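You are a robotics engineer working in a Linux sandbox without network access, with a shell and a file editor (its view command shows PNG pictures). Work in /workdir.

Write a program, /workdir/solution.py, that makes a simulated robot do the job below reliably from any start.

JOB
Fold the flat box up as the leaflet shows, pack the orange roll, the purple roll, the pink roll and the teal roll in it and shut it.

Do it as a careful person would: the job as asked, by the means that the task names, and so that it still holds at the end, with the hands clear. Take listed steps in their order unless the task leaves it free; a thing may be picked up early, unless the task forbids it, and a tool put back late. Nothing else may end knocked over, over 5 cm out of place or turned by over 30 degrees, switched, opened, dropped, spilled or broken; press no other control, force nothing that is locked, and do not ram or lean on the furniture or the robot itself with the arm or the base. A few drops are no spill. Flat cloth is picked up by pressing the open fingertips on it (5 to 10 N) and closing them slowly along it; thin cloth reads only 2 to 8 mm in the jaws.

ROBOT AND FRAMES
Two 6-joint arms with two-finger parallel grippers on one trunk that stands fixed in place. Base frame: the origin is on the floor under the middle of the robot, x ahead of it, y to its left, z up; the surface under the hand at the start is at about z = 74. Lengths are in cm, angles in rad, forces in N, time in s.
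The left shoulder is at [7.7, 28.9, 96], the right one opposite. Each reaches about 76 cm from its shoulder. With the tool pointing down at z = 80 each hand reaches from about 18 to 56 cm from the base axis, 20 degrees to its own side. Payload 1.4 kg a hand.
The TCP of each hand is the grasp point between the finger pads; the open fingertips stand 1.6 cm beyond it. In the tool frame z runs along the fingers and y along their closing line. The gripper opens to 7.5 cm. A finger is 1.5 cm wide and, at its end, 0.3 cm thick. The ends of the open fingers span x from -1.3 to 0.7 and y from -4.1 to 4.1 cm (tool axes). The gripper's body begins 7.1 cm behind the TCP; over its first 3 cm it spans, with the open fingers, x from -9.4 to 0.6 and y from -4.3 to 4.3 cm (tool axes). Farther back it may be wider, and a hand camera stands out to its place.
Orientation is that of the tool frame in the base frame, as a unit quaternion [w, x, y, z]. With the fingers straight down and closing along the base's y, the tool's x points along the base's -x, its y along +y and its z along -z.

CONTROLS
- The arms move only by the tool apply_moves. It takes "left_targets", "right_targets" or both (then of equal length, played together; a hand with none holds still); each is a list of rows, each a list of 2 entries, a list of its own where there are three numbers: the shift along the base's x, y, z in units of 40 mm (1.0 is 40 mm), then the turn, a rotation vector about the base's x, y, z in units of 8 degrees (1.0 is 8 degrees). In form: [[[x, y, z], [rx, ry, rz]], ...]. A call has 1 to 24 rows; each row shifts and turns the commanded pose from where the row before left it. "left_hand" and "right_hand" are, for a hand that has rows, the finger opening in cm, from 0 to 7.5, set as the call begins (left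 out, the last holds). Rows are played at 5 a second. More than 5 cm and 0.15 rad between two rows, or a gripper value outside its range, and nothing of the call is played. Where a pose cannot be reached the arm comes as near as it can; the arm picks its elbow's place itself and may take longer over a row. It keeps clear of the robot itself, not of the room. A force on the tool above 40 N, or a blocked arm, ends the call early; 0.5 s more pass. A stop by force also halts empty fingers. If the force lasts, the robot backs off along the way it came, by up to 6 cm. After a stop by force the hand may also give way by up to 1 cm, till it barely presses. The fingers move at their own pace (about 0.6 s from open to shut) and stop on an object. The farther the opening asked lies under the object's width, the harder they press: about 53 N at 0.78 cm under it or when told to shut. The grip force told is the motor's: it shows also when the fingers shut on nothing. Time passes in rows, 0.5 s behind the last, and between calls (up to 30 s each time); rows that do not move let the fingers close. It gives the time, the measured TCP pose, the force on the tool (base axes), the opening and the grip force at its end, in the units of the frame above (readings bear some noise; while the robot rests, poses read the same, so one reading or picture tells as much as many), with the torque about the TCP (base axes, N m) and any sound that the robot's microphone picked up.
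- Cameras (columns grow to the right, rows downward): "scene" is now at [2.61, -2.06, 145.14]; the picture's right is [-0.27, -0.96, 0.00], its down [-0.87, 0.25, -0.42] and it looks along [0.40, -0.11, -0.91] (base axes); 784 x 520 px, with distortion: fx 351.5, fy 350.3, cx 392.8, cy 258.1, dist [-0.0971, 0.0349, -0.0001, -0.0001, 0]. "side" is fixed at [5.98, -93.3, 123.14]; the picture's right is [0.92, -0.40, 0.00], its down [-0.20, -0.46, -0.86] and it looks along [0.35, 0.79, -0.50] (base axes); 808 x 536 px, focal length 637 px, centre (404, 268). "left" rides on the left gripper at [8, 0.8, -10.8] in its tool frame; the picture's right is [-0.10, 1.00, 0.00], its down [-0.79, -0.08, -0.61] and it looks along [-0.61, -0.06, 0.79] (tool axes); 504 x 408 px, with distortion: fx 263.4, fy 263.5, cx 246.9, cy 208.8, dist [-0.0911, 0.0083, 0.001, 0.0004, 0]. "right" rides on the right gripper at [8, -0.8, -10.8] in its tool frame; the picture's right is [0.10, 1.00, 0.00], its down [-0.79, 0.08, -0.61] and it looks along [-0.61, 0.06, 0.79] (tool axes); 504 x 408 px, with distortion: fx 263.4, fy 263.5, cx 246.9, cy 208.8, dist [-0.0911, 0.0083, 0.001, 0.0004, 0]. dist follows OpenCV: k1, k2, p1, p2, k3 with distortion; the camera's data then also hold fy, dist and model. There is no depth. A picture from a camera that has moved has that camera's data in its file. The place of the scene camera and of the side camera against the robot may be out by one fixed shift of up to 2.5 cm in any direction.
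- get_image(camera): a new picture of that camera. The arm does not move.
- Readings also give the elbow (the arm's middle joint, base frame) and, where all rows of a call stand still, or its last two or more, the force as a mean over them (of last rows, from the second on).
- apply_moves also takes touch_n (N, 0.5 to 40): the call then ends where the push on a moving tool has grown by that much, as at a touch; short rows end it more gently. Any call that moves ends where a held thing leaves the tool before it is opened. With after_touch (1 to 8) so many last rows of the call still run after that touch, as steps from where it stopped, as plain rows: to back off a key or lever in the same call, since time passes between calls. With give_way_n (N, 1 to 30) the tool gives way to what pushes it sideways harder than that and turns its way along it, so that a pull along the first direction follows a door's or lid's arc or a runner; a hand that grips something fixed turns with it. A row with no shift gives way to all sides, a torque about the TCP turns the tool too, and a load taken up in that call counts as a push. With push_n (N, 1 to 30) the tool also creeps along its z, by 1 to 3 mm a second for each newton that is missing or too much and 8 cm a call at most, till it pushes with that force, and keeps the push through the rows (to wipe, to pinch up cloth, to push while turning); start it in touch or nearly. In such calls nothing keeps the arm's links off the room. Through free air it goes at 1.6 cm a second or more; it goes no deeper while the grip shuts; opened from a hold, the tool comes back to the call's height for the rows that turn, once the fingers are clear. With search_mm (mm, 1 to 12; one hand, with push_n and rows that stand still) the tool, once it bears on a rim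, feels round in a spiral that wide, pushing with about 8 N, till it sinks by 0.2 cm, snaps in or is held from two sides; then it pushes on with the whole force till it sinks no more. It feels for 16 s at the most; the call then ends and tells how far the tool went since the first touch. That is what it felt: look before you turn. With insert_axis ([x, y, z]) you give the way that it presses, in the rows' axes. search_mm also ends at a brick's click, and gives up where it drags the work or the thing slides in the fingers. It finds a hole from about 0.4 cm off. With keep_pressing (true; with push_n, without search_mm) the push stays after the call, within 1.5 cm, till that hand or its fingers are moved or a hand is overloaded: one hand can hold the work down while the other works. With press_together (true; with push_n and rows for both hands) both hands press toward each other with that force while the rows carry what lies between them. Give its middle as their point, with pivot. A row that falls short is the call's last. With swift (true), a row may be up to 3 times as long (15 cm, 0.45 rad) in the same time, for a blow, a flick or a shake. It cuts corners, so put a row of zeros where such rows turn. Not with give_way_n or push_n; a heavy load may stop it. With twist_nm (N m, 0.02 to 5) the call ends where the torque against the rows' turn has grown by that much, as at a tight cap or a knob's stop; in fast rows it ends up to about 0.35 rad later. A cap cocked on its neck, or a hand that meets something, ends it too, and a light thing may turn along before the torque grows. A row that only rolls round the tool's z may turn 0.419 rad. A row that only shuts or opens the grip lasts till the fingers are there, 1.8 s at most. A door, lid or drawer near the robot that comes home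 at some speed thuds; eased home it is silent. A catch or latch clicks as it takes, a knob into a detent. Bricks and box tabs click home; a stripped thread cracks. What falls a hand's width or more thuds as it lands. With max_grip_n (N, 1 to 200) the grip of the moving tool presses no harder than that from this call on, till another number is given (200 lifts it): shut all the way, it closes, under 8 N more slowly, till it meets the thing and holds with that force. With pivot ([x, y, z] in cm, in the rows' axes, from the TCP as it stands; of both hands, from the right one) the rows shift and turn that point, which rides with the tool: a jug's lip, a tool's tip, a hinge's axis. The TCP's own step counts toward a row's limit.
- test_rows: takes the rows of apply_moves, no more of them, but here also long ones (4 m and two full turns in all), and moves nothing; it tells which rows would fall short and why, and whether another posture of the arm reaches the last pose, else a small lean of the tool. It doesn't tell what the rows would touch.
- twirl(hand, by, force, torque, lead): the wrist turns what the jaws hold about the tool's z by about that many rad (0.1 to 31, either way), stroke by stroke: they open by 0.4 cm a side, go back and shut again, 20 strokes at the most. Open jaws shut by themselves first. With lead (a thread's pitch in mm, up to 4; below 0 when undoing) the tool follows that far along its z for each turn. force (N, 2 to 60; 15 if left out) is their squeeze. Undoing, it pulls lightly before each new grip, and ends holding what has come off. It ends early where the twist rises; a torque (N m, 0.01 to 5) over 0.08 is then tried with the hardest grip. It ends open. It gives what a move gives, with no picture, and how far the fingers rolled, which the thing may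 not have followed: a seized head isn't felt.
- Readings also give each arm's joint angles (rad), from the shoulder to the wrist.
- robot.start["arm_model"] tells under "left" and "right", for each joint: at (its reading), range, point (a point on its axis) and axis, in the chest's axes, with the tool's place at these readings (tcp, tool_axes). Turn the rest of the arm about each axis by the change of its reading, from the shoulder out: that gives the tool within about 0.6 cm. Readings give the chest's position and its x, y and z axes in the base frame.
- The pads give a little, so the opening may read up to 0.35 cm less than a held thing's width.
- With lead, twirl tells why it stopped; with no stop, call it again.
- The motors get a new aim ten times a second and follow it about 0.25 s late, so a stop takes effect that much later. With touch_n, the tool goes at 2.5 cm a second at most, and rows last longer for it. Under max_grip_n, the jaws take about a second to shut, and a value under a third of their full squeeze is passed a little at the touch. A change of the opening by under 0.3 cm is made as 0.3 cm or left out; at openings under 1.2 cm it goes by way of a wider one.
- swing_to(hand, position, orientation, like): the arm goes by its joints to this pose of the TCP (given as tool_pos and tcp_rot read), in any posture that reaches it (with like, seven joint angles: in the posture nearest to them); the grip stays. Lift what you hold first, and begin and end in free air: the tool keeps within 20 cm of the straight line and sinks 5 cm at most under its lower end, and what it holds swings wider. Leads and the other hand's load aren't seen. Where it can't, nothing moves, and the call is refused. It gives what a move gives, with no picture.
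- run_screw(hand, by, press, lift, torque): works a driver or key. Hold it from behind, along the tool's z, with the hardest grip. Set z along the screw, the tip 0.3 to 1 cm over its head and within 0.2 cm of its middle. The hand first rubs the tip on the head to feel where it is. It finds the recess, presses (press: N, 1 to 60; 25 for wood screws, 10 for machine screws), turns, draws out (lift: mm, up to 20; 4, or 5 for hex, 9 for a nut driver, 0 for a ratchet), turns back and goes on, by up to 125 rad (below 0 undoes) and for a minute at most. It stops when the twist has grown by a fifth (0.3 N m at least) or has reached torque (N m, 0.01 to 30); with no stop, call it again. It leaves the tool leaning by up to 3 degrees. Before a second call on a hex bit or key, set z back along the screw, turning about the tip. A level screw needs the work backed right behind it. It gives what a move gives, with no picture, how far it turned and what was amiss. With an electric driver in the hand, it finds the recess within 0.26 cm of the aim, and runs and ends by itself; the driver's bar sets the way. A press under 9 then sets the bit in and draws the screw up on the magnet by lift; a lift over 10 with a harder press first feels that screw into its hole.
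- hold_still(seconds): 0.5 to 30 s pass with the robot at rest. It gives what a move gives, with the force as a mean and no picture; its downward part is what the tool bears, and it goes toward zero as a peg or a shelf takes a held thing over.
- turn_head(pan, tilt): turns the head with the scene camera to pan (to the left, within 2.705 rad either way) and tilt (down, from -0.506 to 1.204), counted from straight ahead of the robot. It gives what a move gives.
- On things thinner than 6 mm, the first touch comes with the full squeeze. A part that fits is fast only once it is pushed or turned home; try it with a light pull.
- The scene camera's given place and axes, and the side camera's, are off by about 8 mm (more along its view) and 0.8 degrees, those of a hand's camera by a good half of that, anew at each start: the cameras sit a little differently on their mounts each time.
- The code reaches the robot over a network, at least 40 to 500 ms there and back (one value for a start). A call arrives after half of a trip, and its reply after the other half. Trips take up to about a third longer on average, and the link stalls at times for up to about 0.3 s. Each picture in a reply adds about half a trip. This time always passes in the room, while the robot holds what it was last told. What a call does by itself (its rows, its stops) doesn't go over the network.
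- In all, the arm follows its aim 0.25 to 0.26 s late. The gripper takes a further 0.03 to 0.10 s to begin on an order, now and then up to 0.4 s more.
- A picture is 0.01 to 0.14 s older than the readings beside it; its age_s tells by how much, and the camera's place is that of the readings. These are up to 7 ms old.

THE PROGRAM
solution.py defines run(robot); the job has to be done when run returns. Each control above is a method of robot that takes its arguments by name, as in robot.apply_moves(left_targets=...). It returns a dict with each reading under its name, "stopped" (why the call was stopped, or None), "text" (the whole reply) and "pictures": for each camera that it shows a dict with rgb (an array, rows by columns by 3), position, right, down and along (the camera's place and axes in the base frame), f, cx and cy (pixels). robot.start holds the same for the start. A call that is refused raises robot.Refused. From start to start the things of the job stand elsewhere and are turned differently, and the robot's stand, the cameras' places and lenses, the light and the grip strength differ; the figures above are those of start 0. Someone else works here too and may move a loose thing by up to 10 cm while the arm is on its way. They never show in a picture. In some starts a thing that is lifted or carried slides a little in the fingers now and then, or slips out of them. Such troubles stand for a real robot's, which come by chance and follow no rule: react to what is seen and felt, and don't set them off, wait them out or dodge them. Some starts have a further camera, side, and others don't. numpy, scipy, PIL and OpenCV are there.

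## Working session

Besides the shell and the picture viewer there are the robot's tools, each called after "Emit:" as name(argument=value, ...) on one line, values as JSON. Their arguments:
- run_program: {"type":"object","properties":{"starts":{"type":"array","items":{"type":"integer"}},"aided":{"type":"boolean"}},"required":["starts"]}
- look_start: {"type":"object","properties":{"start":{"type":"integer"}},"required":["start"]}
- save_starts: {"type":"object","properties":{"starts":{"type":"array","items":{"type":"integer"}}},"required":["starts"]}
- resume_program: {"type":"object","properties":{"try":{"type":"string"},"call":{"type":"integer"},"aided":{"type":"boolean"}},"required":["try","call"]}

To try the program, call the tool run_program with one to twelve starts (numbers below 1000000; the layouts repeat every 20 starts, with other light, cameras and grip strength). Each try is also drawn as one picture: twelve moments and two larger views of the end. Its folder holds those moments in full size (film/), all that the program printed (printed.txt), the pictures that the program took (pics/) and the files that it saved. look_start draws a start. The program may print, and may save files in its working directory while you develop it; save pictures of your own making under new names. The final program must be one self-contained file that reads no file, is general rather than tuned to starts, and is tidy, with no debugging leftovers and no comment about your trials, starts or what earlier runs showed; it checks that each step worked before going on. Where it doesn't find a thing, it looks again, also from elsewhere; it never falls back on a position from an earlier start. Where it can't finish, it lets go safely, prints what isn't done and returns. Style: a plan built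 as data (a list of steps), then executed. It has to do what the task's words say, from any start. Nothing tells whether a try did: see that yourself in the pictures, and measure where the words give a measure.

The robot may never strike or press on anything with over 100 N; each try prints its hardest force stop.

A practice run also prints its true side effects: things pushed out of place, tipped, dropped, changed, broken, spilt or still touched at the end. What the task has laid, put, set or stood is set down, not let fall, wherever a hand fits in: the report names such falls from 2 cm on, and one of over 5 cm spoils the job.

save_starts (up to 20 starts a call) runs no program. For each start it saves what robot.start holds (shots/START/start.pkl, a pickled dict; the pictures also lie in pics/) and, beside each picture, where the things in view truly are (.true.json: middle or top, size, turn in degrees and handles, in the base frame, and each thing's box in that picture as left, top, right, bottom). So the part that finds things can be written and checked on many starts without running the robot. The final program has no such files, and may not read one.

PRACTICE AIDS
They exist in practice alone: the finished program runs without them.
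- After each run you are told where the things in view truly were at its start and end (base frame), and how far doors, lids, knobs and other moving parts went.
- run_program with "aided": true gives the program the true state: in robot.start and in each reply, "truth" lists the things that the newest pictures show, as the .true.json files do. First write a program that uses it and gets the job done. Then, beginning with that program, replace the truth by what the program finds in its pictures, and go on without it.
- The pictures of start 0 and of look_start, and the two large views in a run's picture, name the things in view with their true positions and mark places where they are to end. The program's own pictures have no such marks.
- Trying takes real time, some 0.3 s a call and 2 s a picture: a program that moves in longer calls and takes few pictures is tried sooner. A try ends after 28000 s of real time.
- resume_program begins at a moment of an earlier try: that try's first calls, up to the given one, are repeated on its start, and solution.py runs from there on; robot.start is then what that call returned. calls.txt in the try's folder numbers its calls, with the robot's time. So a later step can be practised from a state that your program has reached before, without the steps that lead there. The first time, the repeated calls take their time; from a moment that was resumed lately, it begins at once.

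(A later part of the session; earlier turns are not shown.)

```bash
cd /workdir && cat src/c_robot.py
```

```text
# ---------------------------------------------------------------- moving the arms

STIFFNESS = vec(8000, 8000, 8000, 1000, 1000, 1000)        # of the motors, N cm / rad
FLEX = vec(2, 2, 3, 10, 10, 10) * 1e-5                     # of what the motors do not read, rad / N cm
STICTION = vec(.005, -.003, .016, .0115, .014, .012)       # how far friction lets a joint trail, rad
STICTION_BY_REACH = vec(0, .00065, 0, 0, 0, 0)             # more of it for each cm that the wrist is out
MOST_GIVE, MOST_LEAD = .42, 12                              # an arm that trails by much more counts as blocked, rad and cm
SAG = vec(0, .0025, .005, 0, 0, 0)
PLATFORM = vec(-40, -42, 79), vec(16.6, 42, 86)             # corners of the plate that carries the arms
LEFTMOST = 48                                              # the arms keep to the right of this
TRAY_REACH, TRAY_TOP = 6.4, TABLE + 1.2                    # how far the tray may reach round each roll on it
SURE_TABLE = 25                                            # the table's edge may be hidden; it is nearer than this
NEAREST = 28                                               # the box's middle is kept at least so far from the robot
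PARKED = {"left": vec(.2, -.3, .4, .9, 0, 0), "right": vec(-1, -.3, .4, .9, 0, 0)}
ERRORS = {"left": slice(3, 9), "right": slice(9, 15), "scene": slice(15, 21)}


class Stopped(Failed):
    """The robot ended a move early."""


def wrench(force, lever=(0, 0, 0)):
    """A force that acts at lever from the TCP."""
    return np.r_[force, np.cross(lever, force)]


def block_distance(points, low, high):
    return np.linalg.norm(np.maximum(np.maximum(low - points, points - high), 0), axis=-1)


def cylinder_distance(points, middle, radius, top):
    out = np.linalg.norm(points[..., :2] - middle, axis=-1) - radius
    return np.hypot(np.maximum(out, 0), np.maximum(points[..., 2] - top, 0))


def leaflet_distance(points, foot, facing):
    offsets = points - foot
    beyond = [offsets @ (cos(30) * facing + sin(30) * UP), np.abs(offsets @ np.cross(UP, facing)) - 23, offsets[..., 2] - 32]
    return np.linalg.norm(np.maximum(beyond, 0), axis=0)


class Arm(Linkage):
    """One arm. Its true joints are the read ones plus an offset that the hand camera measures."""

    def __init__(self, name, start):
        points = np.array(start["arm_model"][name]["point"]) @ np.array(start["chest axes"]) + start["chest position"]
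        super().__init__(vec(*points[0, :2], points[1, 2]))
        self.name = name
        self.offset = np.zeros(6)
        self.mounts = []
        self.unsure = False
        self.read(start)
        self.accept()
        (p, R), view = self.reading, View(start["pictures"][name])
        self.camera = R.T @ (view.eye - p), R.T @ view.R
        self.first_view = view

    def read(self, reply):
        w, *xyz = reply[self.name + "_tcp_rot"]
        self.reading = vec(*reply[self.name + "_tool_pos"]), Rotation.from_quat([*xyz, w]).as_matrix()
        self.felt = vec(*reply[self.name + "_force"], *np.multiply(reply[self.name + "_torque"], 100))
        self.opening = reply[self.name + "_opening"]
        self.squeeze = reply[self.name + "_finger_force"]

    def accept(self):
        """Take the measured pose as the commanded one, as the robot does after a stop."""
        self.told = self.reading
        self.aim = self.joints(*self.reading)
        self.slack, self.trim, self.load = np.zeros((3, 6))

    @property
    def q(self):
        q = self.joints(*self.reading) + self.offset
        torque = self.jacobian(q).T @ self.felt
        friction = 1.15 * self.stiction(q) * STIFFNESS
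        return q + FLEX * (torque - np.clip(torque, -friction, friction))

    @property
    def now(self):
        return self.pose(self.q)

    @property
    def goal(self):
        return self.aim + self.offset

    def lens(self, pose):
        """The hand camera as it would be with the open hand at a pose."""
        lens = copy.copy(self.first_view)
        lens.eye, lens.R = pose[0] + pose[1] @ self.camera[0], pose[1] @ self.camera[1]
        lens.cover(*(part[:-4] for part in self.balls(self.joints(*pose), WIDE)))
        return lens

    def pinches(self):
        return .08 < self.opening < .9

    def stiction(self, q):
        return STICTION + STICTION_BY_REACH * max(np.linalg.norm((self.frames(q)[0][4] - self.base)[:2]), 8)

    def margin(self, q, spare=STRETCHED):
        """How far joints are from their limits; negative where they cannot be reached."""
        q = q - self.offset
        return np.minimum(q - LOWEST - spare, HIGHEST - q).min(-1)

    def raised(self, q, by):
        """Joints that have the hand higher up, its fingers swung outward where the reach asks for it."""
        p, R = self.pose(q)
        options = [self.joints(p + UP * by, turn(np.cross(p - self.base, UP) / 45, lean) @ R) for lean in (0, 6, 15, 30, 50)]
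        return next((o for o in options if self.margin(o) > .02), q)

    def give(self, q, load):
        """How far the joints yield to a load that the hand exerts."""
        places, axes, p, _ = self.frames(q)
        return (np.cross(axes, p[..., None, :] - places) @ load[:3] + axes @ load[3:]) * (1 / STIFFNESS + FLEX)

    def lead(self, q, load):
        """How far the hand has to be sent beyond its place to exert a load."""
        return np.linalg.norm(self.jacobian(q)[:3] @ self.give(q, load))

    def command(self, q, load):
        """The pose to command so that the arm, for all its friction, gets to joints q and exerts load there."""
        aim = q - self.offset
        self.slack = np.clip(self.slack + 400 * (aim - self.aim), -1, 1)
        self.aim, self.load = aim, load
        lead = self.give(q, load) + self.slack * self.stiction(q)
        lead /= max(1, np.abs(lead).max() / MOST_GIVE, np.linalg.norm(self.jacobian(q)[:3] @ lead) / MOST_LEAD)
        ahead = aim + lead - SAG + self.trim
        self.told = self.pose(np.clip(ahead, LOWEST + .004, HIGHEST - .004))
        return self.told


class Robot:
    """The two arms, and what is known of the things round them."""

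    def __init__(self, api):
        self.api = api
        self.arms = {name: Arm(name, api.start) for name in HANDS}
        self.box = None
        self.brink = SURE_TABLE
        self.leaflet = None
        self.bracing = None
        self.carrying = None
        self.rolls = {}
        self.tray = []
        self.packed = set()
        self.clicks = 0
        self.wary = 0       # further room to the robot itself, once its own guard has stepped in
        self.scene_error = np.zeros(6)
        self.doubt = np.diag(np.r_[np.zeros(15), 1.5, 1.5, 1.5, .012, .012, .012] ** 2)
        for name, arm in self.arms.items():
            J = arm.jacobian(arm.q)[:3]
            self.doubt[ERRORS[name], ERRORS[name]] = np.linalg.inv(np.diag(np.radians([1.5, 3, 3, 4, 2.5, 2.5]) ** -2) + J.T @ J)

    def take(self, reply):
        for arm in self.arms.values():
            arm.read(reply)
        self.clicks += str(reply.get("heard")).count("click")
        return reply

    def play(self, paths, grips=None, loads=None, squeeze=None, wait=0, again=2):
        """Play joint paths, one row a point. A hand's load grows to the given one over the first rows."""
        count = max(map(len, paths.values())) + wait
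        poses = {}
        for name, path in paths.items():
            arm = self.arms[name]
            if arm.margin(np.array(path), 0).min() < -.05:
                raise Failed(f"the {name} arm cannot reach there")
        for name, path in paths.items():
            arm = self.arms[name]
            before, after = arm.load, (loads or {}).get(name, np.zeros(6))
            shares = np.minimum(1, np.arange(1, count + 1) / min(4, count))[:, None]
            ramp = after if np.ndim(after) == 2 else before + (after - before) * shares
            poses[name] = [arm.told] + [arm.command(path[min(i, len(path) - 1)], ramp[min(i, len(ramp) - 1)])
                                        for i in range(count)]
        rows = {name: [] for name in paths}
        for i in range(count):
            steps = {name: (p[i + 1][0] - p[i][0], rotation_vector(p[i + 1][1] @ p[i][1].T)) for name, p in poses.items()}
            parts = 1 + int(max(max(np.linalg.norm(a) / 4.5, np.linalg.norm(b) / .14) for a, b in steps.values()))
            for name, (a, b) in steps.items():
                rows[name] += [[list(a / 4 / parts), list(np.degrees(b) / 8 / parts)]] * parts
        options = {name + "_hand": float(np.clip(width, 0, 7.5)) for name, width in (grips or {}).items()}
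        if squeeze:
            options["max_grip_n"] = squeeze
        beyond = max(np.linalg.norm(arm.told[0] - arm.pose(arm.aim)[0]) for arm in map(self.arms.get, paths))
        size = 24 if beyond < 7.5 else 2
        for i in range(0, max(map(len, rows.values())), size):
            reply = self.take(self.api.apply_moves(**{n + "_targets": r[i:i + size] for n, r in rows.items()}, **options))
            options = {}
            stop = reply["stopped"] or next((line for line in reply["text"].splitlines() if "commanded pose is now" in line), None)
            trouble = stop or next((f"{k}: {v}" for k, v in reply.items() if "out of reach" in k), None)
            if trouble:
                break
        else:
            return reply
        jolt = "force on the tool" in trouble and all(np.linalg.norm(self.arms[name].felt[:3]) < 12 for name in paths)
        self.recover(trouble, bool(stop), paths)
        if not again or not (jolt or "left the tool" in trouble):
            raise Stopped(trouble)
        rest = {name: path[np.abs(np.array(path) - self.arms[name].q).sum(1).argmin():] for name, path in paths.items()}
        return self.play(rest, grips, loads, squeeze, wait, again - 1)

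    def recover(self, trouble, both, paths):
        """Take up the commands again after a stop, and with them the press of a hand that held the box."""
        holder = self.bracing if both and self.bracing and self.bracing.name not in paths else None
        hold = holder and (holder.goal, holder.load)
        self.wary += .6 * ("would meet" in trouble)
        for name, arm in self.arms.items():
            if both or name in paths or name in trouble:
                arm.accept()
                arm.unsure |= "reach" in trouble
        for share in (.5, 1) if holder else ():
            self.play({holder.name: [hold[0]]}, loads={holder.name: share * hold[1]}, wait=2)

    def move(self, arm, *poses, step=1.5, swing=5, grip=None, load=None, **options):
        """Move one hand through poses on straight lines, by step cm or swing degrees a row at most."""
        path, last = [], arm.pose(arm.goal)
        for pose in poses or [last]:
            angle = np.degrees(np.linalg.norm(rotation_vector(pose[1] @ last[1].T)))
            count = max(1, int(np.ceil(max(np.linalg.norm(pose[0] - last[0]) / step, angle / swing))))
            path += [arm.joints(*between(last, pose, (i + 1) / count)) for i in range(count)]
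            last = pose
        return self.play({arm.name: path}, None if grip is None else {arm.name: grip},
                         None if load is None else {arm.name: load}, **options)

    def settle(self, arm, within=.12, tries=4, most=.03):
        """Trim the command until the hand is where it was sent."""
        for _ in range(tries):
            error = arm.goal - arm.q
            effects = arm.jacobian(arm.q, arm.now[0] + TIP * arm.now[1][:, 2]) * error * vec(1, 1, 1, 8, 8, 8)[:, None]
            if np.linalg.norm(effects.sum(1)) < within:
                return
            wrong = np.linalg.norm(effects, axis=0) > within / 2
            arm.trim = np.clip(arm.trim + error * (wrong & (arm.slack * np.sign(error) > .9)), -most, most)
            arm.slack = np.where(wrong, np.sign(error), arm.slack)
            self.move(arm, load=arm.load, wait=1)

    def land(self, arm, pose, gap=.6):
        """Lower the hand in short steps until it touches; how much higher than pose it does."""
        self.move(arm, lifted(pose, gap), step=.5, wait=1)
        for height in np.arange(gap, -2.5, -.3):
            p, R = arm.now
            above = (p - pose[0] + TIP * (R - pose[1])[:, 2])[2]
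            if arm.felt[2] > 5.5 or above > height + .85:
                return above
            self.move(arm, lifted(pose, height - .3), wait=1)
        raise Failed("the fingers found nothing to stand on")

    def lower(self, arm, pose, heights):
        """Bring the hand down over a pose, and at each of these heights take out what it has strayed."""
        stray = np.zeros(3)
        for height in heights:
            p, R = lifted(pose, height)
            self.move(arm, (p - stray, R), step=.6, wait=1)
            stray = np.clip(stray + .7 * (arm.now[0] - p + TIP * (arm.now[1] - R)[:, 2]), -1, 1) * vec(1, 1, .6)

    def rise(self, arm, by=5):
        self.play({arm.name: [arm.raised(arm.goal, height) for height in np.linspace(0, by, int(by) + 1)[1:]]})

    def other(self, arm):
        return self.arms["left" if arm.name == "right" else "right"]

    def clearance(self, arm, q, opening, box=None, touching=(), other=True, press=0, graze=1):
        """How far the arm stays from everything at joints q. The fingers may be on the panels named in touching."""
        centres, radii = arm.balls(q, opening)
        soft = centres[..., 2:] - TABLE
        if box or self.box:
            soft = np.concatenate([soft, (box or self.box).distances(centres)], -1)
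        if touching:
            soft[..., :2 * len(FINGER_BALLS), :] += np.where(np.isin(["base"] + NAMES, ["base", *touching]), np.inf, graze)
        soft = soft.min(-1)
        as_told = arm.balls(q - arm.offset + arm.give(q, wrench(-1.2 * press * UP)), opening)[0]
        gaps = [soft, np.minimum(block_distance(centres, *PLATFORM), block_distance(as_told, *PLATFORM)) - .7 - self.wary]
        own = np.linalg.norm(centres[..., None, :] - centres[..., None, UPPER_BALLS, :], axis=-1).min(-1) - 6.5
        own[..., UPPER_BALLS.start:UPPER_BALLS.stop + 7] = np.inf
        gaps += [own, LEFTMOST - centres[..., 1]]
        if self.leaflet:
            gaps.append(leaflet_distance(centres, *self.leaflet))
        if "rolls" not in touching:
            gaps += [cylinder_distance(centres, place, TRAY_REACH - .8, TRAY_TOP) for place in self.tray]
        for place in self.rolls.values():
            gaps.append(cylinder_distance(centres, place, ROLL_RADIUS + .8 * ("rolls" not in touching), ROLL_FLOOR + ROLL_HEIGHT))
            gaps[-1][..., :2 * len(FINGER_BALLS)] += np.inf if "rolls" in touching else 0
        if other is not False:
            partner = self.other(arm)
            joints, width = (partner.goal[None], partner.opening) if other is True else (other, WIDE)
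            places, sizes = partner.balls(joints, width)
            places, sizes = places.reshape(-1, 3), np.tile(sizes, len(places))
            squares = (centres ** 2).sum(-1)[..., None] + (places ** 2).sum(-1) - 2 * centres @ places.T
            gaps.append((np.sqrt(np.maximum(squares, 0)) - sizes).min(-1) - 2.7 - self.wary)
        return (np.min(gaps, 0) - radii).min(-1)

    def travel(self, arm, pose, grip=None):
        """Go to a pose through free air, round whatever is in the way."""
        start, end = arm.goal, arm.joints(*pose)
        if arm.margin(end, 0) < -.03:
            raise Failed(f"the {arm.name} arm cannot reach there")
        width = max(arm.opening, grip or 0)

        def line(*stops):
            return np.concatenate([np.linspace(a, b, 2 + int(np.abs((b - a) * vec(55, 45, 40, 30, 28, 22)).max() / 2.5))[1:]
                                   for a, b in zip(stops, stops[1:])])

        raised = arm.raised
        ends = self.clearance(arm, np.array([start, end]), width)
        routes = [()] + [(raised(start, a), raised(end, b)) for a, b in ((4, 4), (9, 9), (3, 14), (14, 3), (18, 18))]
        random = np.random.default_rng(0)
        for _ in range(150):
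            via = np.clip(raised((start + end) / 2, 8) + random.normal(0, .4, 6), LOWEST + .1, HIGHEST - .1)
            routes.append((raised(start, random.uniform(0, 14)), via, raised(end, random.uniform(0, 14))))
        best = -np.inf, None
        for route in routes:
            path = line(start, *route, end)
            steps = np.arange(1, len(path) + 1)
            wanted = np.minimum(2.5, np.minimum(ends[0] - .2 + .2 * steps, ends[1] - .4 + .2 * steps[::-1]))
            spare = (self.clearance(arm, path, width) - wanted).min()
            best = max(best, (spare, path), key=lambda pair: pair[0])
            if spare >= 0:
                break
        if best[0] < -1.5:
            raise Failed(f"no free way for the {arm.name} hand")
        arm.trim = np.zeros(6)
        self.play({arm.name: best[1]}, None if grip is None else {arm.name: grip}, wait=2)
        if arm.unsure or np.linalg.norm(arm.now[0] - arm.pose(arm.goal)[0]) > 1.9:
            *xyz, w = Rotation.from_matrix(arm.told[1]).as_quat()
            self.take(self.api.swing_to(hand=arm.name, position=list(arm.told[0]), orientation=[w, *xyz]))
            arm.unsure = False

    def park(self, arm):
        self.travel(arm, arm.pose(PARKED[arm.name]), WIDE)

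    def make_way(self, arm, poses):
        """Park the other hand if it is near any of these poses and holds no card."""
        partner = self.other(arm)
        q = arm.joints(np.array([p for p, _ in poses]), np.array([R for _, R in poses]))
        centres = [each.balls(joints, WIDE)[0].reshape(-1, 3) for each, joints in ((arm, q), (partner, partner.goal))]
        if np.linalg.norm(centres[0][:, None] - centres[1], axis=-1).min() < 18 and not partner.pinches():
            self.park(partner)

    # ------------------------------------------------------------ looking

    def view(self, camera):
        """A new picture. A hand camera's pose is corrected by all that is known of its arm."""
        view = View(self.api.get_image(camera=camera)["pictures"][camera])
        if camera in self.arms:
            arm = self.arms[camera]
            place, axes = arm.camera
            arm.reading = placed(view.eye, view.R @ axes.T, place)
            if len(arm.mounts) < 5 and (arm.opening > 5 or not arm.mounts):
                arm.mounts.append(mount_shift(view, arm.reading, arm.opening))
            p, R = arm.now
            view.eye, view.R = p + R @ (place + np.median(arm.mounts, 0)), R @ axes
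        else:
            view = view.shifted(self.scene_error)
        balls = [[part[:-4 if name == camera else None] for part in arm.balls(arm.q, arm.opening)]
                 for name, arm in self.arms.items()]
        view.cover(np.vstack([b[0] for b in balls]), np.concatenate([b[1] for b in balls]) + .1)
        view.sort_pixels()
        return view

    def look(self, camera, ranges=None, slid=.6, guesses=None, view=None):
        """Measure the box with a camera, and with it that camera's own errors. Returns the view, placed against the box.

        ranges gives for each crease in doubt the span that its angle may lie in, slid is how far the box may have moved,
        and guesses are boxes to choose from.
        """
        view, ranges, arm = view or self.view(camera), ranges or {}, self.arms.get(camera)
        tries = []
        for box in guesses or [self.box]:
            link = np.zeros((6, 21))
            link[:, :3] = -np.array([[*X, 0, 0, 0], [*Y, 0, 0, 0], np.radians([*np.cross(UP, view.eye - box.origin), *UP])]).T
            link[:, ERRORS[camera]] = arm.jacobian(arm.q, view.eye) if arm else np.eye(6)
            loose = {name: 3.0 for name in NAMES[1:] if arm and box.angles[name] and name not in ranges}
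            for far in (slid, 2.5 + slid):
                doubt = self.doubt + np.diag(np.r_[far, far, 3 * far, np.zeros(18)] ** 2)
                prior = link @ doubt @ link.T + np.diag(vec(.15, .15, .15, .007, .007, .007) ** 2)
                fit = best_fit(view, box, prior, loose, ranges)
                tries.append((fit.score - 8 * (far > slid), box, link, fit, doubt, prior))
                if fit.agree > .8 * fit.count:
                    break
        _, box, link, fit, doubt, prior = max(tries, key=lambda each: each[0])
        looked(self, camera, fit, tries)
        if not fit.good:
            raise Failed("the box is not seen where it should be")
        gain = doubt @ link.T @ np.linalg.inv(prior)
        change = gain @ fit.change
        self.doubt = doubt - gain @ (prior - fit.spread) @ gain.T
        for name, each in self.arms.items():
            each.offset = each.offset + change[ERRORS[name]]
        self.scene_error = self.scene_error + change[ERRORS["scene"]]
        self.box = Box(box.place + change[:3], {**box.angles, **{name: fit.box.angles[name] for name in ranges}})
        fit.view.eye, fit.view.R = carried((fit.view.eye, fit.view.R), box, self.box, "base")
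        return fit.view
```

```bash
cd /workdir && cat devbot.py common.py e42.py mk.sh; cat tk.py; cat fr.py; cat dg.sh show.sh
```

```text
# ======== dev harness
import pickle,glob,sys,traceback
np.set_printoptions(precision=2,suppress=True,linewidth=200)
TRUE={'left side':'far side','right side':'near side','left front ear':'far front ear','right front ear':'near front ear','left back ear':'far back ear','right back ear':'near back ear','left lid wing':'far wing','right lid wing':'near wing','lid flap':'flap'}
class Api:
    def __init__(s,r): s.r=r; s.start=r.start; s.T={}; s.n=0; s.t=r.start['time_s']; s.see(r.start); s.ex=None; s.keys=set()
    def see(s,o):
        s.fresh=set()
        for t in o.get('truth') or []:
            n=t['name'].replace('flat box ',''); n=TRUE.get(n,n); s.T[n]=t; s.fresh.add(n)
    def __getattr__(s,name):
        if name=='Refused': return s.r.Refused
        def f(**k):
            s.k=k; o=getattr(s.r,name)(**k); s.n+=1; s.see(o); s.t=o.get('time_s',s.t); s.o=o
            if o.get('stopped'): note('STOP',s.n,o['stopped'][:110])
            ex=[l for l in o['text'].split('\n') if l.split(':')[0] not in o and l.strip()] if name=='apply_moves' else s.ex
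            if ex and ex!=s.ex: note('TEXT',s.n,[l[:200] for l in ex[:3]])
            s.ex=ex
            for key in o:
                if key not in s.start and key not in('stopped','text','truth','heard','taken') and 'stop' not in key and 'mean' not in key and 'allow' not in key and (key not in s.keys or 'reach' in key): s.keys.add(key); note('KEY',s.n,key,str(o[key])[:200])
            if o.get('heard'): note('HEARD',s.n,o['heard'])
            return o
        return f
HIST={}
def save(r,tag=''):
    st=dict(arms={h:{k:v for k,v in a.__dict__.items() if k!='first_view'} for h,a in r.arms.items()},box=r.box and (r.box.place,r.box.angles),rest={k:v for k,v in r.__dict__.items() if k not in('api','arms','box','seen','bracing','carrying')},bracing=r.bracing and r.bracing.name,n=r.api.n,T=r.api.T)
    HIST[r.api.t]=pickle.dumps(st); pickle.dump(HIST,open('state.pkl','wb'))
def boot(robot):
    if robot.start['time_s']==0: r=Robot(Api(robot))
    else:
        r=Robot.__new__(Robot); r.api=Api(robot); r.arms={h:Arm.__new__(Arm) for h in HANDS}
        H=min((pickle.load(open(f,'rb')) for f in glob.glob(f'/workdir/runs/{RESUME}*/state.pkl')),key=lambda H:min(abs(t-robot.start['time_s']) for t in H)); HIST.update({t:v for t,v in H.items() if t<=robot.start['time_s']+.7})
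        st=pickle.loads(HIST[max(HIST)]); assert abs(max(HIST)-robot.start['time_s'])<1.5,(max(HIST),robot.start['time_s'])
        for h,a in st['arms'].items(): r.arms[h].__dict__.update({'unsure':False,'first_view':View(pickle.load(open('/workdir/shots/0/start.pkl','rb'))['pictures'][h]),**a})
        r.clicks=0; r.carrying=None; r.brink=25; r.wary=0; r.box=st['box'] and Box(*st['box']); r.__dict__.update(st['rest']); r.bracing=r.arms.get(st.get('bracing')); r.api.n=st['n']; r.api.T={**st['T'],**r.api.T}
    globals()["CUR"]=r; return r
def truebox(r):
    T=r.api.T; b=T['flat box']
    return Box([*b['centre'][:2],(b['yaw']+360)%360-180],{n:T[n]['now'] if n in T else 0. for n in NAMES[1:]})
def say(r,tag,arm=None,parts=(),extra=''):
    T=r.api.T; out=f'{r.api.n} {tag}:'
    if arm:
        p,R=arm.now; g=arm.pose(arm.goal)
        out+=f' dp{((p-g[0])@r.box.R).round(1)} dr{(np.degrees(rotation_vector(R@g[1].T))@r.box.R).round(0)} F{(arm.felt[:3]@r.box.R).round(0)} o{arm.opening:.2f} g{arm.squeeze:.0f}'
    out+=' | '+' '.join(f"{n}={T[n]['now']:.0f}{'' if n in r.api.fresh else '*'}/{r.box.angles[n]:.0f}" for n in parts if n in T)
    if 'flat box' in T: b=truebox(r); out+=f" B{b.place[:2]}{b.place[2]:.0f}/{r.box.place.round(1)}"
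    print(out,extra)
def looked(r,camera,fit,tries):
    if globals().get('MOCK'): return
    trace('look',camera,f'{fit.agree}/{fit.count}',V(fit.change[:3]),V(np.degrees(fit.change[3:])),[round(t[0]) for t in tries]); snap(r,fit)
    if 'flat box' in r.api.T:
        d={k:v for k,v in fit.view.__dict__.items() if k not in('brown','light','rgb')}
        pickle.dump((d,fit.box.place,fit.box.angles,truebox(r).angles,r.api.fresh),open(f'look_{r.api.n:04d}.pkl','wb'))
SAID={}
def check(r,tag):
    if 'flat box' in r.api.T and r.box and not globals().get('MOCK'):
        t=truebox(r); now={n:f'{t.angles[n]:.0f}/{r.box.angles[n]:.0f}' for n in SHORT}
        ch=[n for n in SHORT if np.abs(np.array([t.angles[n],r.box.angles[n]])-SAID.get(n,0)).max()>2.5]; SAID.update({n:np.array([t.angles[n],r.box.angles[n]]) for n in ch})
        note(r.api.n,tag,*(SHORT[n]+now[n] for n in ch),'B'+V(t.place,0),'d'+V(t.place-r.box.place))
    else: note(r.api.n,tag,r.box and V(r.box.place,0))
SHORT={'far side':'fs','near side':'ns','far front ear':'ffe','near front ear':'nfe','far back ear':'fbe','near back ear':'nbe','front wall':'fw','wall top':'wt','inner wall':'iw','back wall':'bw','lid':'lid','far wing':'fwg','near wing':'nwg','flap':'flap'}
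_take=Robot.take; LAST={}
def V(v,d=1): return ','.join(f'{x:.{d}f}'.replace('-0.0','0.0') if d else str(int(round(x))) for x in v)
def take(r,reply):
    _take(r,reply); api=r.api; fr=[f for f in traceback.extract_stack()[:-1] if f.name not in('play','move','<module>')][-1]
    out=f'{api.n} {fr.name}:{fr.lineno}'; B=r.box.R if r.box else np.eye(3)
    for h,a in r.arms.items():
        if h+'_targets' in api.k or api.k.get('hand')==h:
            p,R=a.now; g=a.pose(a.goal)
            out+=f' {h[0].upper()}{len(api.k.get(h+"_targets",[]))} e{V((p+TIP*R[:,2]-g[0]-TIP*g[1][:,2])@B)} r{V(np.degrees(rotation_vector(R@g[1].T))@B,0)} F{V(a.felt[:3]@B,0)} T{V(a.felt[3:]@B,0)} o{a.opening:.1f}g{a.squeeze:.0f}'
            d=np.linalg.norm(a.told[0]-a.reading[0])
            if d>6: out+=f' d{d:.0f}/{np.linalg.norm(rotation_vector(a.told[1]@a.reading[1].T)):.2f}/{np.abs(a.joints(*a.told)-a.joints(*a.reading)).max():.2f}'
    ch=[n for n in SHORT if n in api.T and abs(api.T[n]['now']-LAST.get(n,0))>.9]; LAST.update({n:api.T[n]['now'] for n in ch})
    out+=' | '+' '.join(f'{SHORT[n]}{LAST[n]:.0f}' for n in ch)
    if 'flat box' in api.T:
        b=np.r_[truebox(r).place,api.T['flat box']['centre'][2]-74.1]
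        if np.abs((b-LAST.get('b',0))*[1,1,.3,1.5]).max()>.25: out+=' B'+V(b[:3+(b[3]>.15)]); LAST['b']=b
    open('log.txt','a').write(out+'\n'); return reply
Robot.take=take
def note(*a): print(*a,file=open('notes.txt','a')); print('#',*a,file=open('log.txt','a'))
def snap(r,fit,name=None):
    view,box=fit.view,fit.box
    s=1.3; im=cv2.resize(view.rgb[:,:,::-1],None,fx=s,fy=s); P,N,O=card_edges(view,box)
    if len(P):
        off,ok=edge_offsets(view,P,N,3)
        for u,o,k in zip(view.project(P),off,ok): cv2.circle(im,tuple(int(v) for v in (u+.5)*s),1,(0,255,0) if k and abs(o)<1.5 else (0,0,255),-1)
    cv2.imwrite(f'fit_{r.api.n:04d}{name or ""}.jpg',im)
def trace(*a): print('#',*a,file=open('log.txt','a'))
TT={}
def T1(cut,roll,total=None,slipped=0):
    r,arm=cut.robot,cut.arm
    if 'flat box' not in r.api.T: TT['o'].append(f'| {roll:.0f}:{total} o{arm.opening:.2f} g{arm.squeeze:.0f} F{arm.felt[2]:.0f}'); return
    t=truebox(r); d=(t.place-TT.setdefault('b',t.place))[:2]
    TT['o'].append(f'| {roll:.0f}:{"+".join("%.0f"%t.angles[n] for n in cut.chain)} o{arm.opening:.1f} g{arm.squeeze:.0f} F{arm.felt[:3]@cut.out:.0f},{arm.felt[2]:.0f}'+(f' c{arm.felt[3:]@cut.axis/max(arm.felt[2],5):.0f}' if total is None else '')+(f' b{d@cut.out[:2]:.1f}' if np.abs(d).max()>.15 else ''))
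def T0(cut,roll,S): TT.clear(); TT['o']=[f'S{S}']; T1(cut,roll)
def T2(cut,reached): note('FOLD',SHORT[cut.chain[-1]],f'{cut.rests.sum():.0f}>{reached:.0f}','est %.0f'%sum(cut.robot.box.angles[n] for n in cut.chain),'rest',*("%.0f"%truebox(cut.robot).angles[n] for n in cut.chain if 'flat box' in cut.robot.api.T),*TT['o'])
def run(robot):
    import time
    r=boot(robot)
    for k in range(getattr(r,'step',0),len(PLAN)):
        r.step=k; save(r); t=time.time(); c=time.process_time()
        note('==',k,PLAN[k][0],'call',r.api.n)
        if k==globals().get('UNTIL'): return
        try: ok=attempt(r,*PLAN[k])
        except Exception: note(traceback.format_exc()); print(traceback.format_exc()[-600:]); return
        check(r,f'done {time.time()-t:.0f}s cpu {time.process_time()-c:.0f}')
        if not ok: print('Not done from step',k,PLAN[k][0]); break
    else: print('all done')
    try: clear_hands(r)
    except Failed as e: print(e)
RESUME=""
#!/bin/bash
cd /workdir; cat src/[a-y]_*.py devbot.py common.py $1 > solution.py; python3 -m py_compile solution.py
import sys,re
for run in sys.argv[1:]:
    L=open(f'runs/{run}/log.txt').read().split('\n'); A={}; on=False; rows=[]; n=0
    for l in L:
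        if not l.startswith('#'):
            for k,v in re.findall(r' (bw|lid|flap)(-?\d+)',l.split('|')[-1]): A[k]=int(v)
        if re.match(r'# \d+ tuck',l) or (on and ('FAILED' in l or ' done' in l)):
            if rows and n<2: print(run,' | '.join(rows),'=>',A); n+=1
            on=True; rows=[]
        elif on and re.match(r'# \d+ \d+ -?[\d.]+ ',l): st=l[2:].split()
        elif on and ' go:' in l:
            e=re.search(r' e([-\d.]+),([-\d.]+),([-\d.]+) r\S+ F(\S+) ',l); g=re.search(r'o([\d.]+)g(\d+)',l)
            rows.append(f"{st[0]},{st[1]} p{st[3]},{st[4]} e{e[2]},{e[3]} Fz{e[4].split(',')[2]} g{g[2]} {A['bw']},{A['lid']},{A['flap']}")
import sys,re
for run in sys.argv[1:]:
    L=open(f'runs/{run}/log.txt').read().split('\n'); A={'fw':0,'wt':0,'iw':0}; rows=[]; head=''; st=None; last=None
    def out(res):
        global rows
        if rows: print(run[:3]+'/'+run[9:],head,'|',' '.join(rows),'=>',res)
        rows=[]
    for l in L:
        if not l.startswith('#'):
            for k,v in re.findall(r' (fw|wt|iw|ffe|nfe)(-?\d+)',l.split('|')[-1]): A[k]=int(v)
        m=re.match(r'# roll left (\S+) (\S+) (\S+)',l)
        if m: style=m[2]
        m=re.match(r'# \d+ front.* d(\S+)',l)
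        if m: head=f"{style} fw{A['fw']} e{A.get('ffe')},{A.get('nfe')}"; last=None
        m=re.match(r'# \[ *([\d.]+) +([\d.]+) +(-?[\d.]+) +([\d.]+) +\S+ +\S+ *\] ',l)
        if m: st=(m[1],m[3],m[4])
        elif ' go:' in l and st and head:
            e=re.search(r' e([-\d.]+),([-\d.]+),([-\d.]+) r',l)
            if st!=last and float(st[1])<-45: rows.append(f"{A['fw']}({e[2]},{e[3]})")
            last=st; st=None
        if 'FAILED' in l: out(l[9:40])
        if ' rolled ' in l: out(f"fw{A['fw']} iw{A['iw']}")
#!/bin/bash
# digest: dg.sh RUN_startN from_step to_step
sed -n "/^== $2 /,/^== $3 /p" /workdir/runs/$1/notes.txt | grep -v -E "^(thumb|KEY|TEXT)" | sed -E 's/^(FOLD [^|]*)\|.*/\1/; s/^FOLD ([a-z]+) [0-9>]+ est ([0-9]+) rest ([-0-9 ]+) (S[0-9]+) /F\2,\3,\4/; s/^curl .*(right|left)/curl/; s/^room \[[^]]*\]/room/; s/^slide.*/slide/; s/stopped in row//; s/; the comm.*//; s/ +/ /g; s/^(== [0-9]+) .* call/\1 call/; s/the box is not seen.*/UNSEEN/' | cut -c1-${W:-130} | tr '\n' ';' | sed 's/==/\n==/g'; echo
#!/bin/bash
awk -v a=$2 -v b=$3 '$1!="#"{p=($1>=a && $1<=b)} p{print}' /workdir/runs/$1*/log.txt | sed -E 's/ T[-0-9,]+//g; s/stopped in row/row/; s/; the commanded.*//' | cut -c1-${W:-150}
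```

```bash
cd /workdir && for s in 40 43 45 46 49; do python3 tk.py 113_start$s | head -1; echo; done; ls runs | tail -26 | tr '\n' ' '
```

```text
113_start40 70,51 p0,0 e-0.1,-0.3 Fz1 g0 91,71,49 | 70,66 p1.5,-0.5 e0.0,-0.1 Fz2 g1 91,71,57 | 70,85 p3.2,-0.7 e0.0,-0.1 Fz2 g2 88,74,75 | 70,100 p4.5,-1.0 e0.6,-0.1 Fz1 g2 84,77,94 | 70,100 p5.3,-1.2 e0.3,0.0 Fz2 g2 84,77,97 | 76,100 p5.3,-0.2 e0.0,-0.3 Fz0 g3 85,83,102 | 81,100 p5.3,0.8 e0.0,-0.4 Fz2 g2 85,88,102 | 85,100 p5.3,2.3 e-0.1,-0.3 Fz3 g2 86,91,102 | 86,85 p0,3 e-0.8,-0.5 Fz2 g0 86,92,100 | 88,90 p0,6 e-0.9,0.5 Fz9 g0 86,93,100 | 88,90 p0,9 e-0.9,0.6 Fz13 g0 86,93,100 | 88,90 p0,1 e-1.1,0.6 Fz8 g0 86,93,100 => {'bw': 81, 'lid': 68, 'flap': 65}

113_start43 70,51 p0,0 e0.2,-1.1 Fz3 g0 91,74,50 | 70,66 p1.5,-1.0 e-0.3,0.4 Fz1 g0 88,74,52 | 70,85 p3.2,-0.4 e-0.2,0.3 Fz2 g2 84,77,72 | 70,100 p4.5,-0.0 e1.0,-0.2 Fz2 g3 84,77,89 | 70,100 p5.3,-0.4 e0.9,-0.1 Fz1 g2 84,77,93 | 76,100 p5.3,0.3 e0.2,-0.2 Fz1 g3 86,84,96 | 81,100 p5.3,1.3 e0.2,-0.5 Fz1 g3 86,89,96 | 85,100 p5.3,2.8 e0.1,0.0 Fz4 g2 86,90,97 | 86,85 p0,3 e-0.6,-0.3 Fz2 g0 86,92,96 | 88,90 p0,6 e-0.5,0.3 Fz7 g0 86,93,94 | 88,90 p0,9 e-0.5,0.3 Fz11 g0 86,93,91 | 88,90 p0,1 e-0.5,0.4 Fz4 g0 86,93,91 => {'bw': 79, 'lid': 66, 'flap': 63}

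113_start45 70,55 p0,0 e-0.2,0.4 Fz1 g0 91,67,49 | 70,70 p1.5,0.6 e0.0,0.3 Fz2 g1 90,69,60 | 70,85 p3.2,1.1 e0.1,-0.3 Fz1 g1 87,76,68 | 70,100 p4.5,0.5 e0.9,-0.3 Fz2 g2 84,78,82 | 70,100 p5.3,-0.1 e0.4,0.0 Fz1 g3 84,76,88 | 76,100 p5.3,0.9 e0.1,-0.5 Fz1 g3 86,83,92 | 81,100 p5.3,1.9 e0.1,-0.7 Fz1 g2 86,88,91 | 85,100 p5.3,3.4 e0.2,-0.1 Fz4 g1 86,89,92 | 86,85 p0,3 e-0.6,-0.4 Fz1 g0 86,90,90 | 88,90 p0,6 e0.1,-1.2 Fz3 g0 88,95,84 | 88,90 p0,9 e0.0,-1.3 Fz6 g0 88,95,84 | 88,90 p0,1 e0.1,-0.5 Fz0 g0 88,95,83 => {'bw': 88, 'lid': 95, 'flap': 83}

113_start46 70,54 p0,0 e0.0,-0.3 Fz1 g0 91,71,50 | 70,69 p1.5,-0.4 e-0.4,-0.1 Fz1 g0 91,71,53 | 70,85 p3.2,-0.6 e-0.5,-0.1 Fz1 g2 86,76,69 | 70,100 p4.5,-0.8 e0.1,0.0 Fz2 g2 84,76,89 | 70,100 p5.3,-0.7 e-0.3,0.1 Fz2 g2 84,76,92 | 76,100 p5.3,0.5 e-0.6,-0.1 Fz1 g2 85,82,95 | 81,100 p5.3,1.5 e-0.5,-0.4 Fz2 g2 85,87,93 | 85,100 p5.3,3.0 e-0.5,0.1 Fz2 g1 86,89,93 | 86,85 p0,3 e-1.1,-0.5 Fz3 g0 86,91,92 | 88,90 p0,6 e-0.3,-0.9 Fz4 g0 86,94,84 | 88,90 p0,9 e-0.1,-0.9 Fz9 g0 86,94,84 | 88,90 p0,1 e0.2,-0.7 Fz1 g0 86,94,83 => {'bw': 86, 'lid': 94, 'flap': 83}

113_start49 70,50 p0,0 e-0.6,0.1 Fz1 g0 91,69,50 | 70,65 p1.5,0.2 e-0.5,0.2 Fz1 g1 91,70,57 | 70,85 p3.2,0.5 e-0.3,-0.2 Fz1 g1 87,75,71 | 70,100 p4.5,0.2 e0.5,-0.1 Fz1 g2 84,78,82 | 70,100 p5.3,-0.0 e0.3,-0.1 Fz1 g2 84,78,90 | 76,100 p5.3,0.8 e-0.3,-0.2 Fz2 g2 84,83,95 | 81,100 p5.3,1.8 e-0.3,-0.3 Fz1 g2 86,87,95 | 85,100 p5.3,3.3 e-0.3,-0.1 Fz4 g1 86,90,98 | 86,85 p0,3 e-1.0,-0.2 Fz1 g0 86,92,96 | 88,90 p0,6 e-0.9,0.4 Fz8 g0 86,94,94 | 88,90 p0,9 e-1.2,0.6 Fz13 g0 86,94,92 | 88,90 p0,1 e-1.1,0.3 Fz5 g0 86,94,92 => {'bw': 86, 'lid': 94, 'flap': 114}

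110_start9 111_start11 112_start22 112_start23 112_start24 112_start27 112_start28 112_start30 112_start31 112_start32 112_start33 112_start34 112_start35 112_start39 113_start40 113_start41 113_start43 113_start45 113_start46 113_start48 113_start49 113_start52 113_start55 113_start56 113_start57 113_start58 
```

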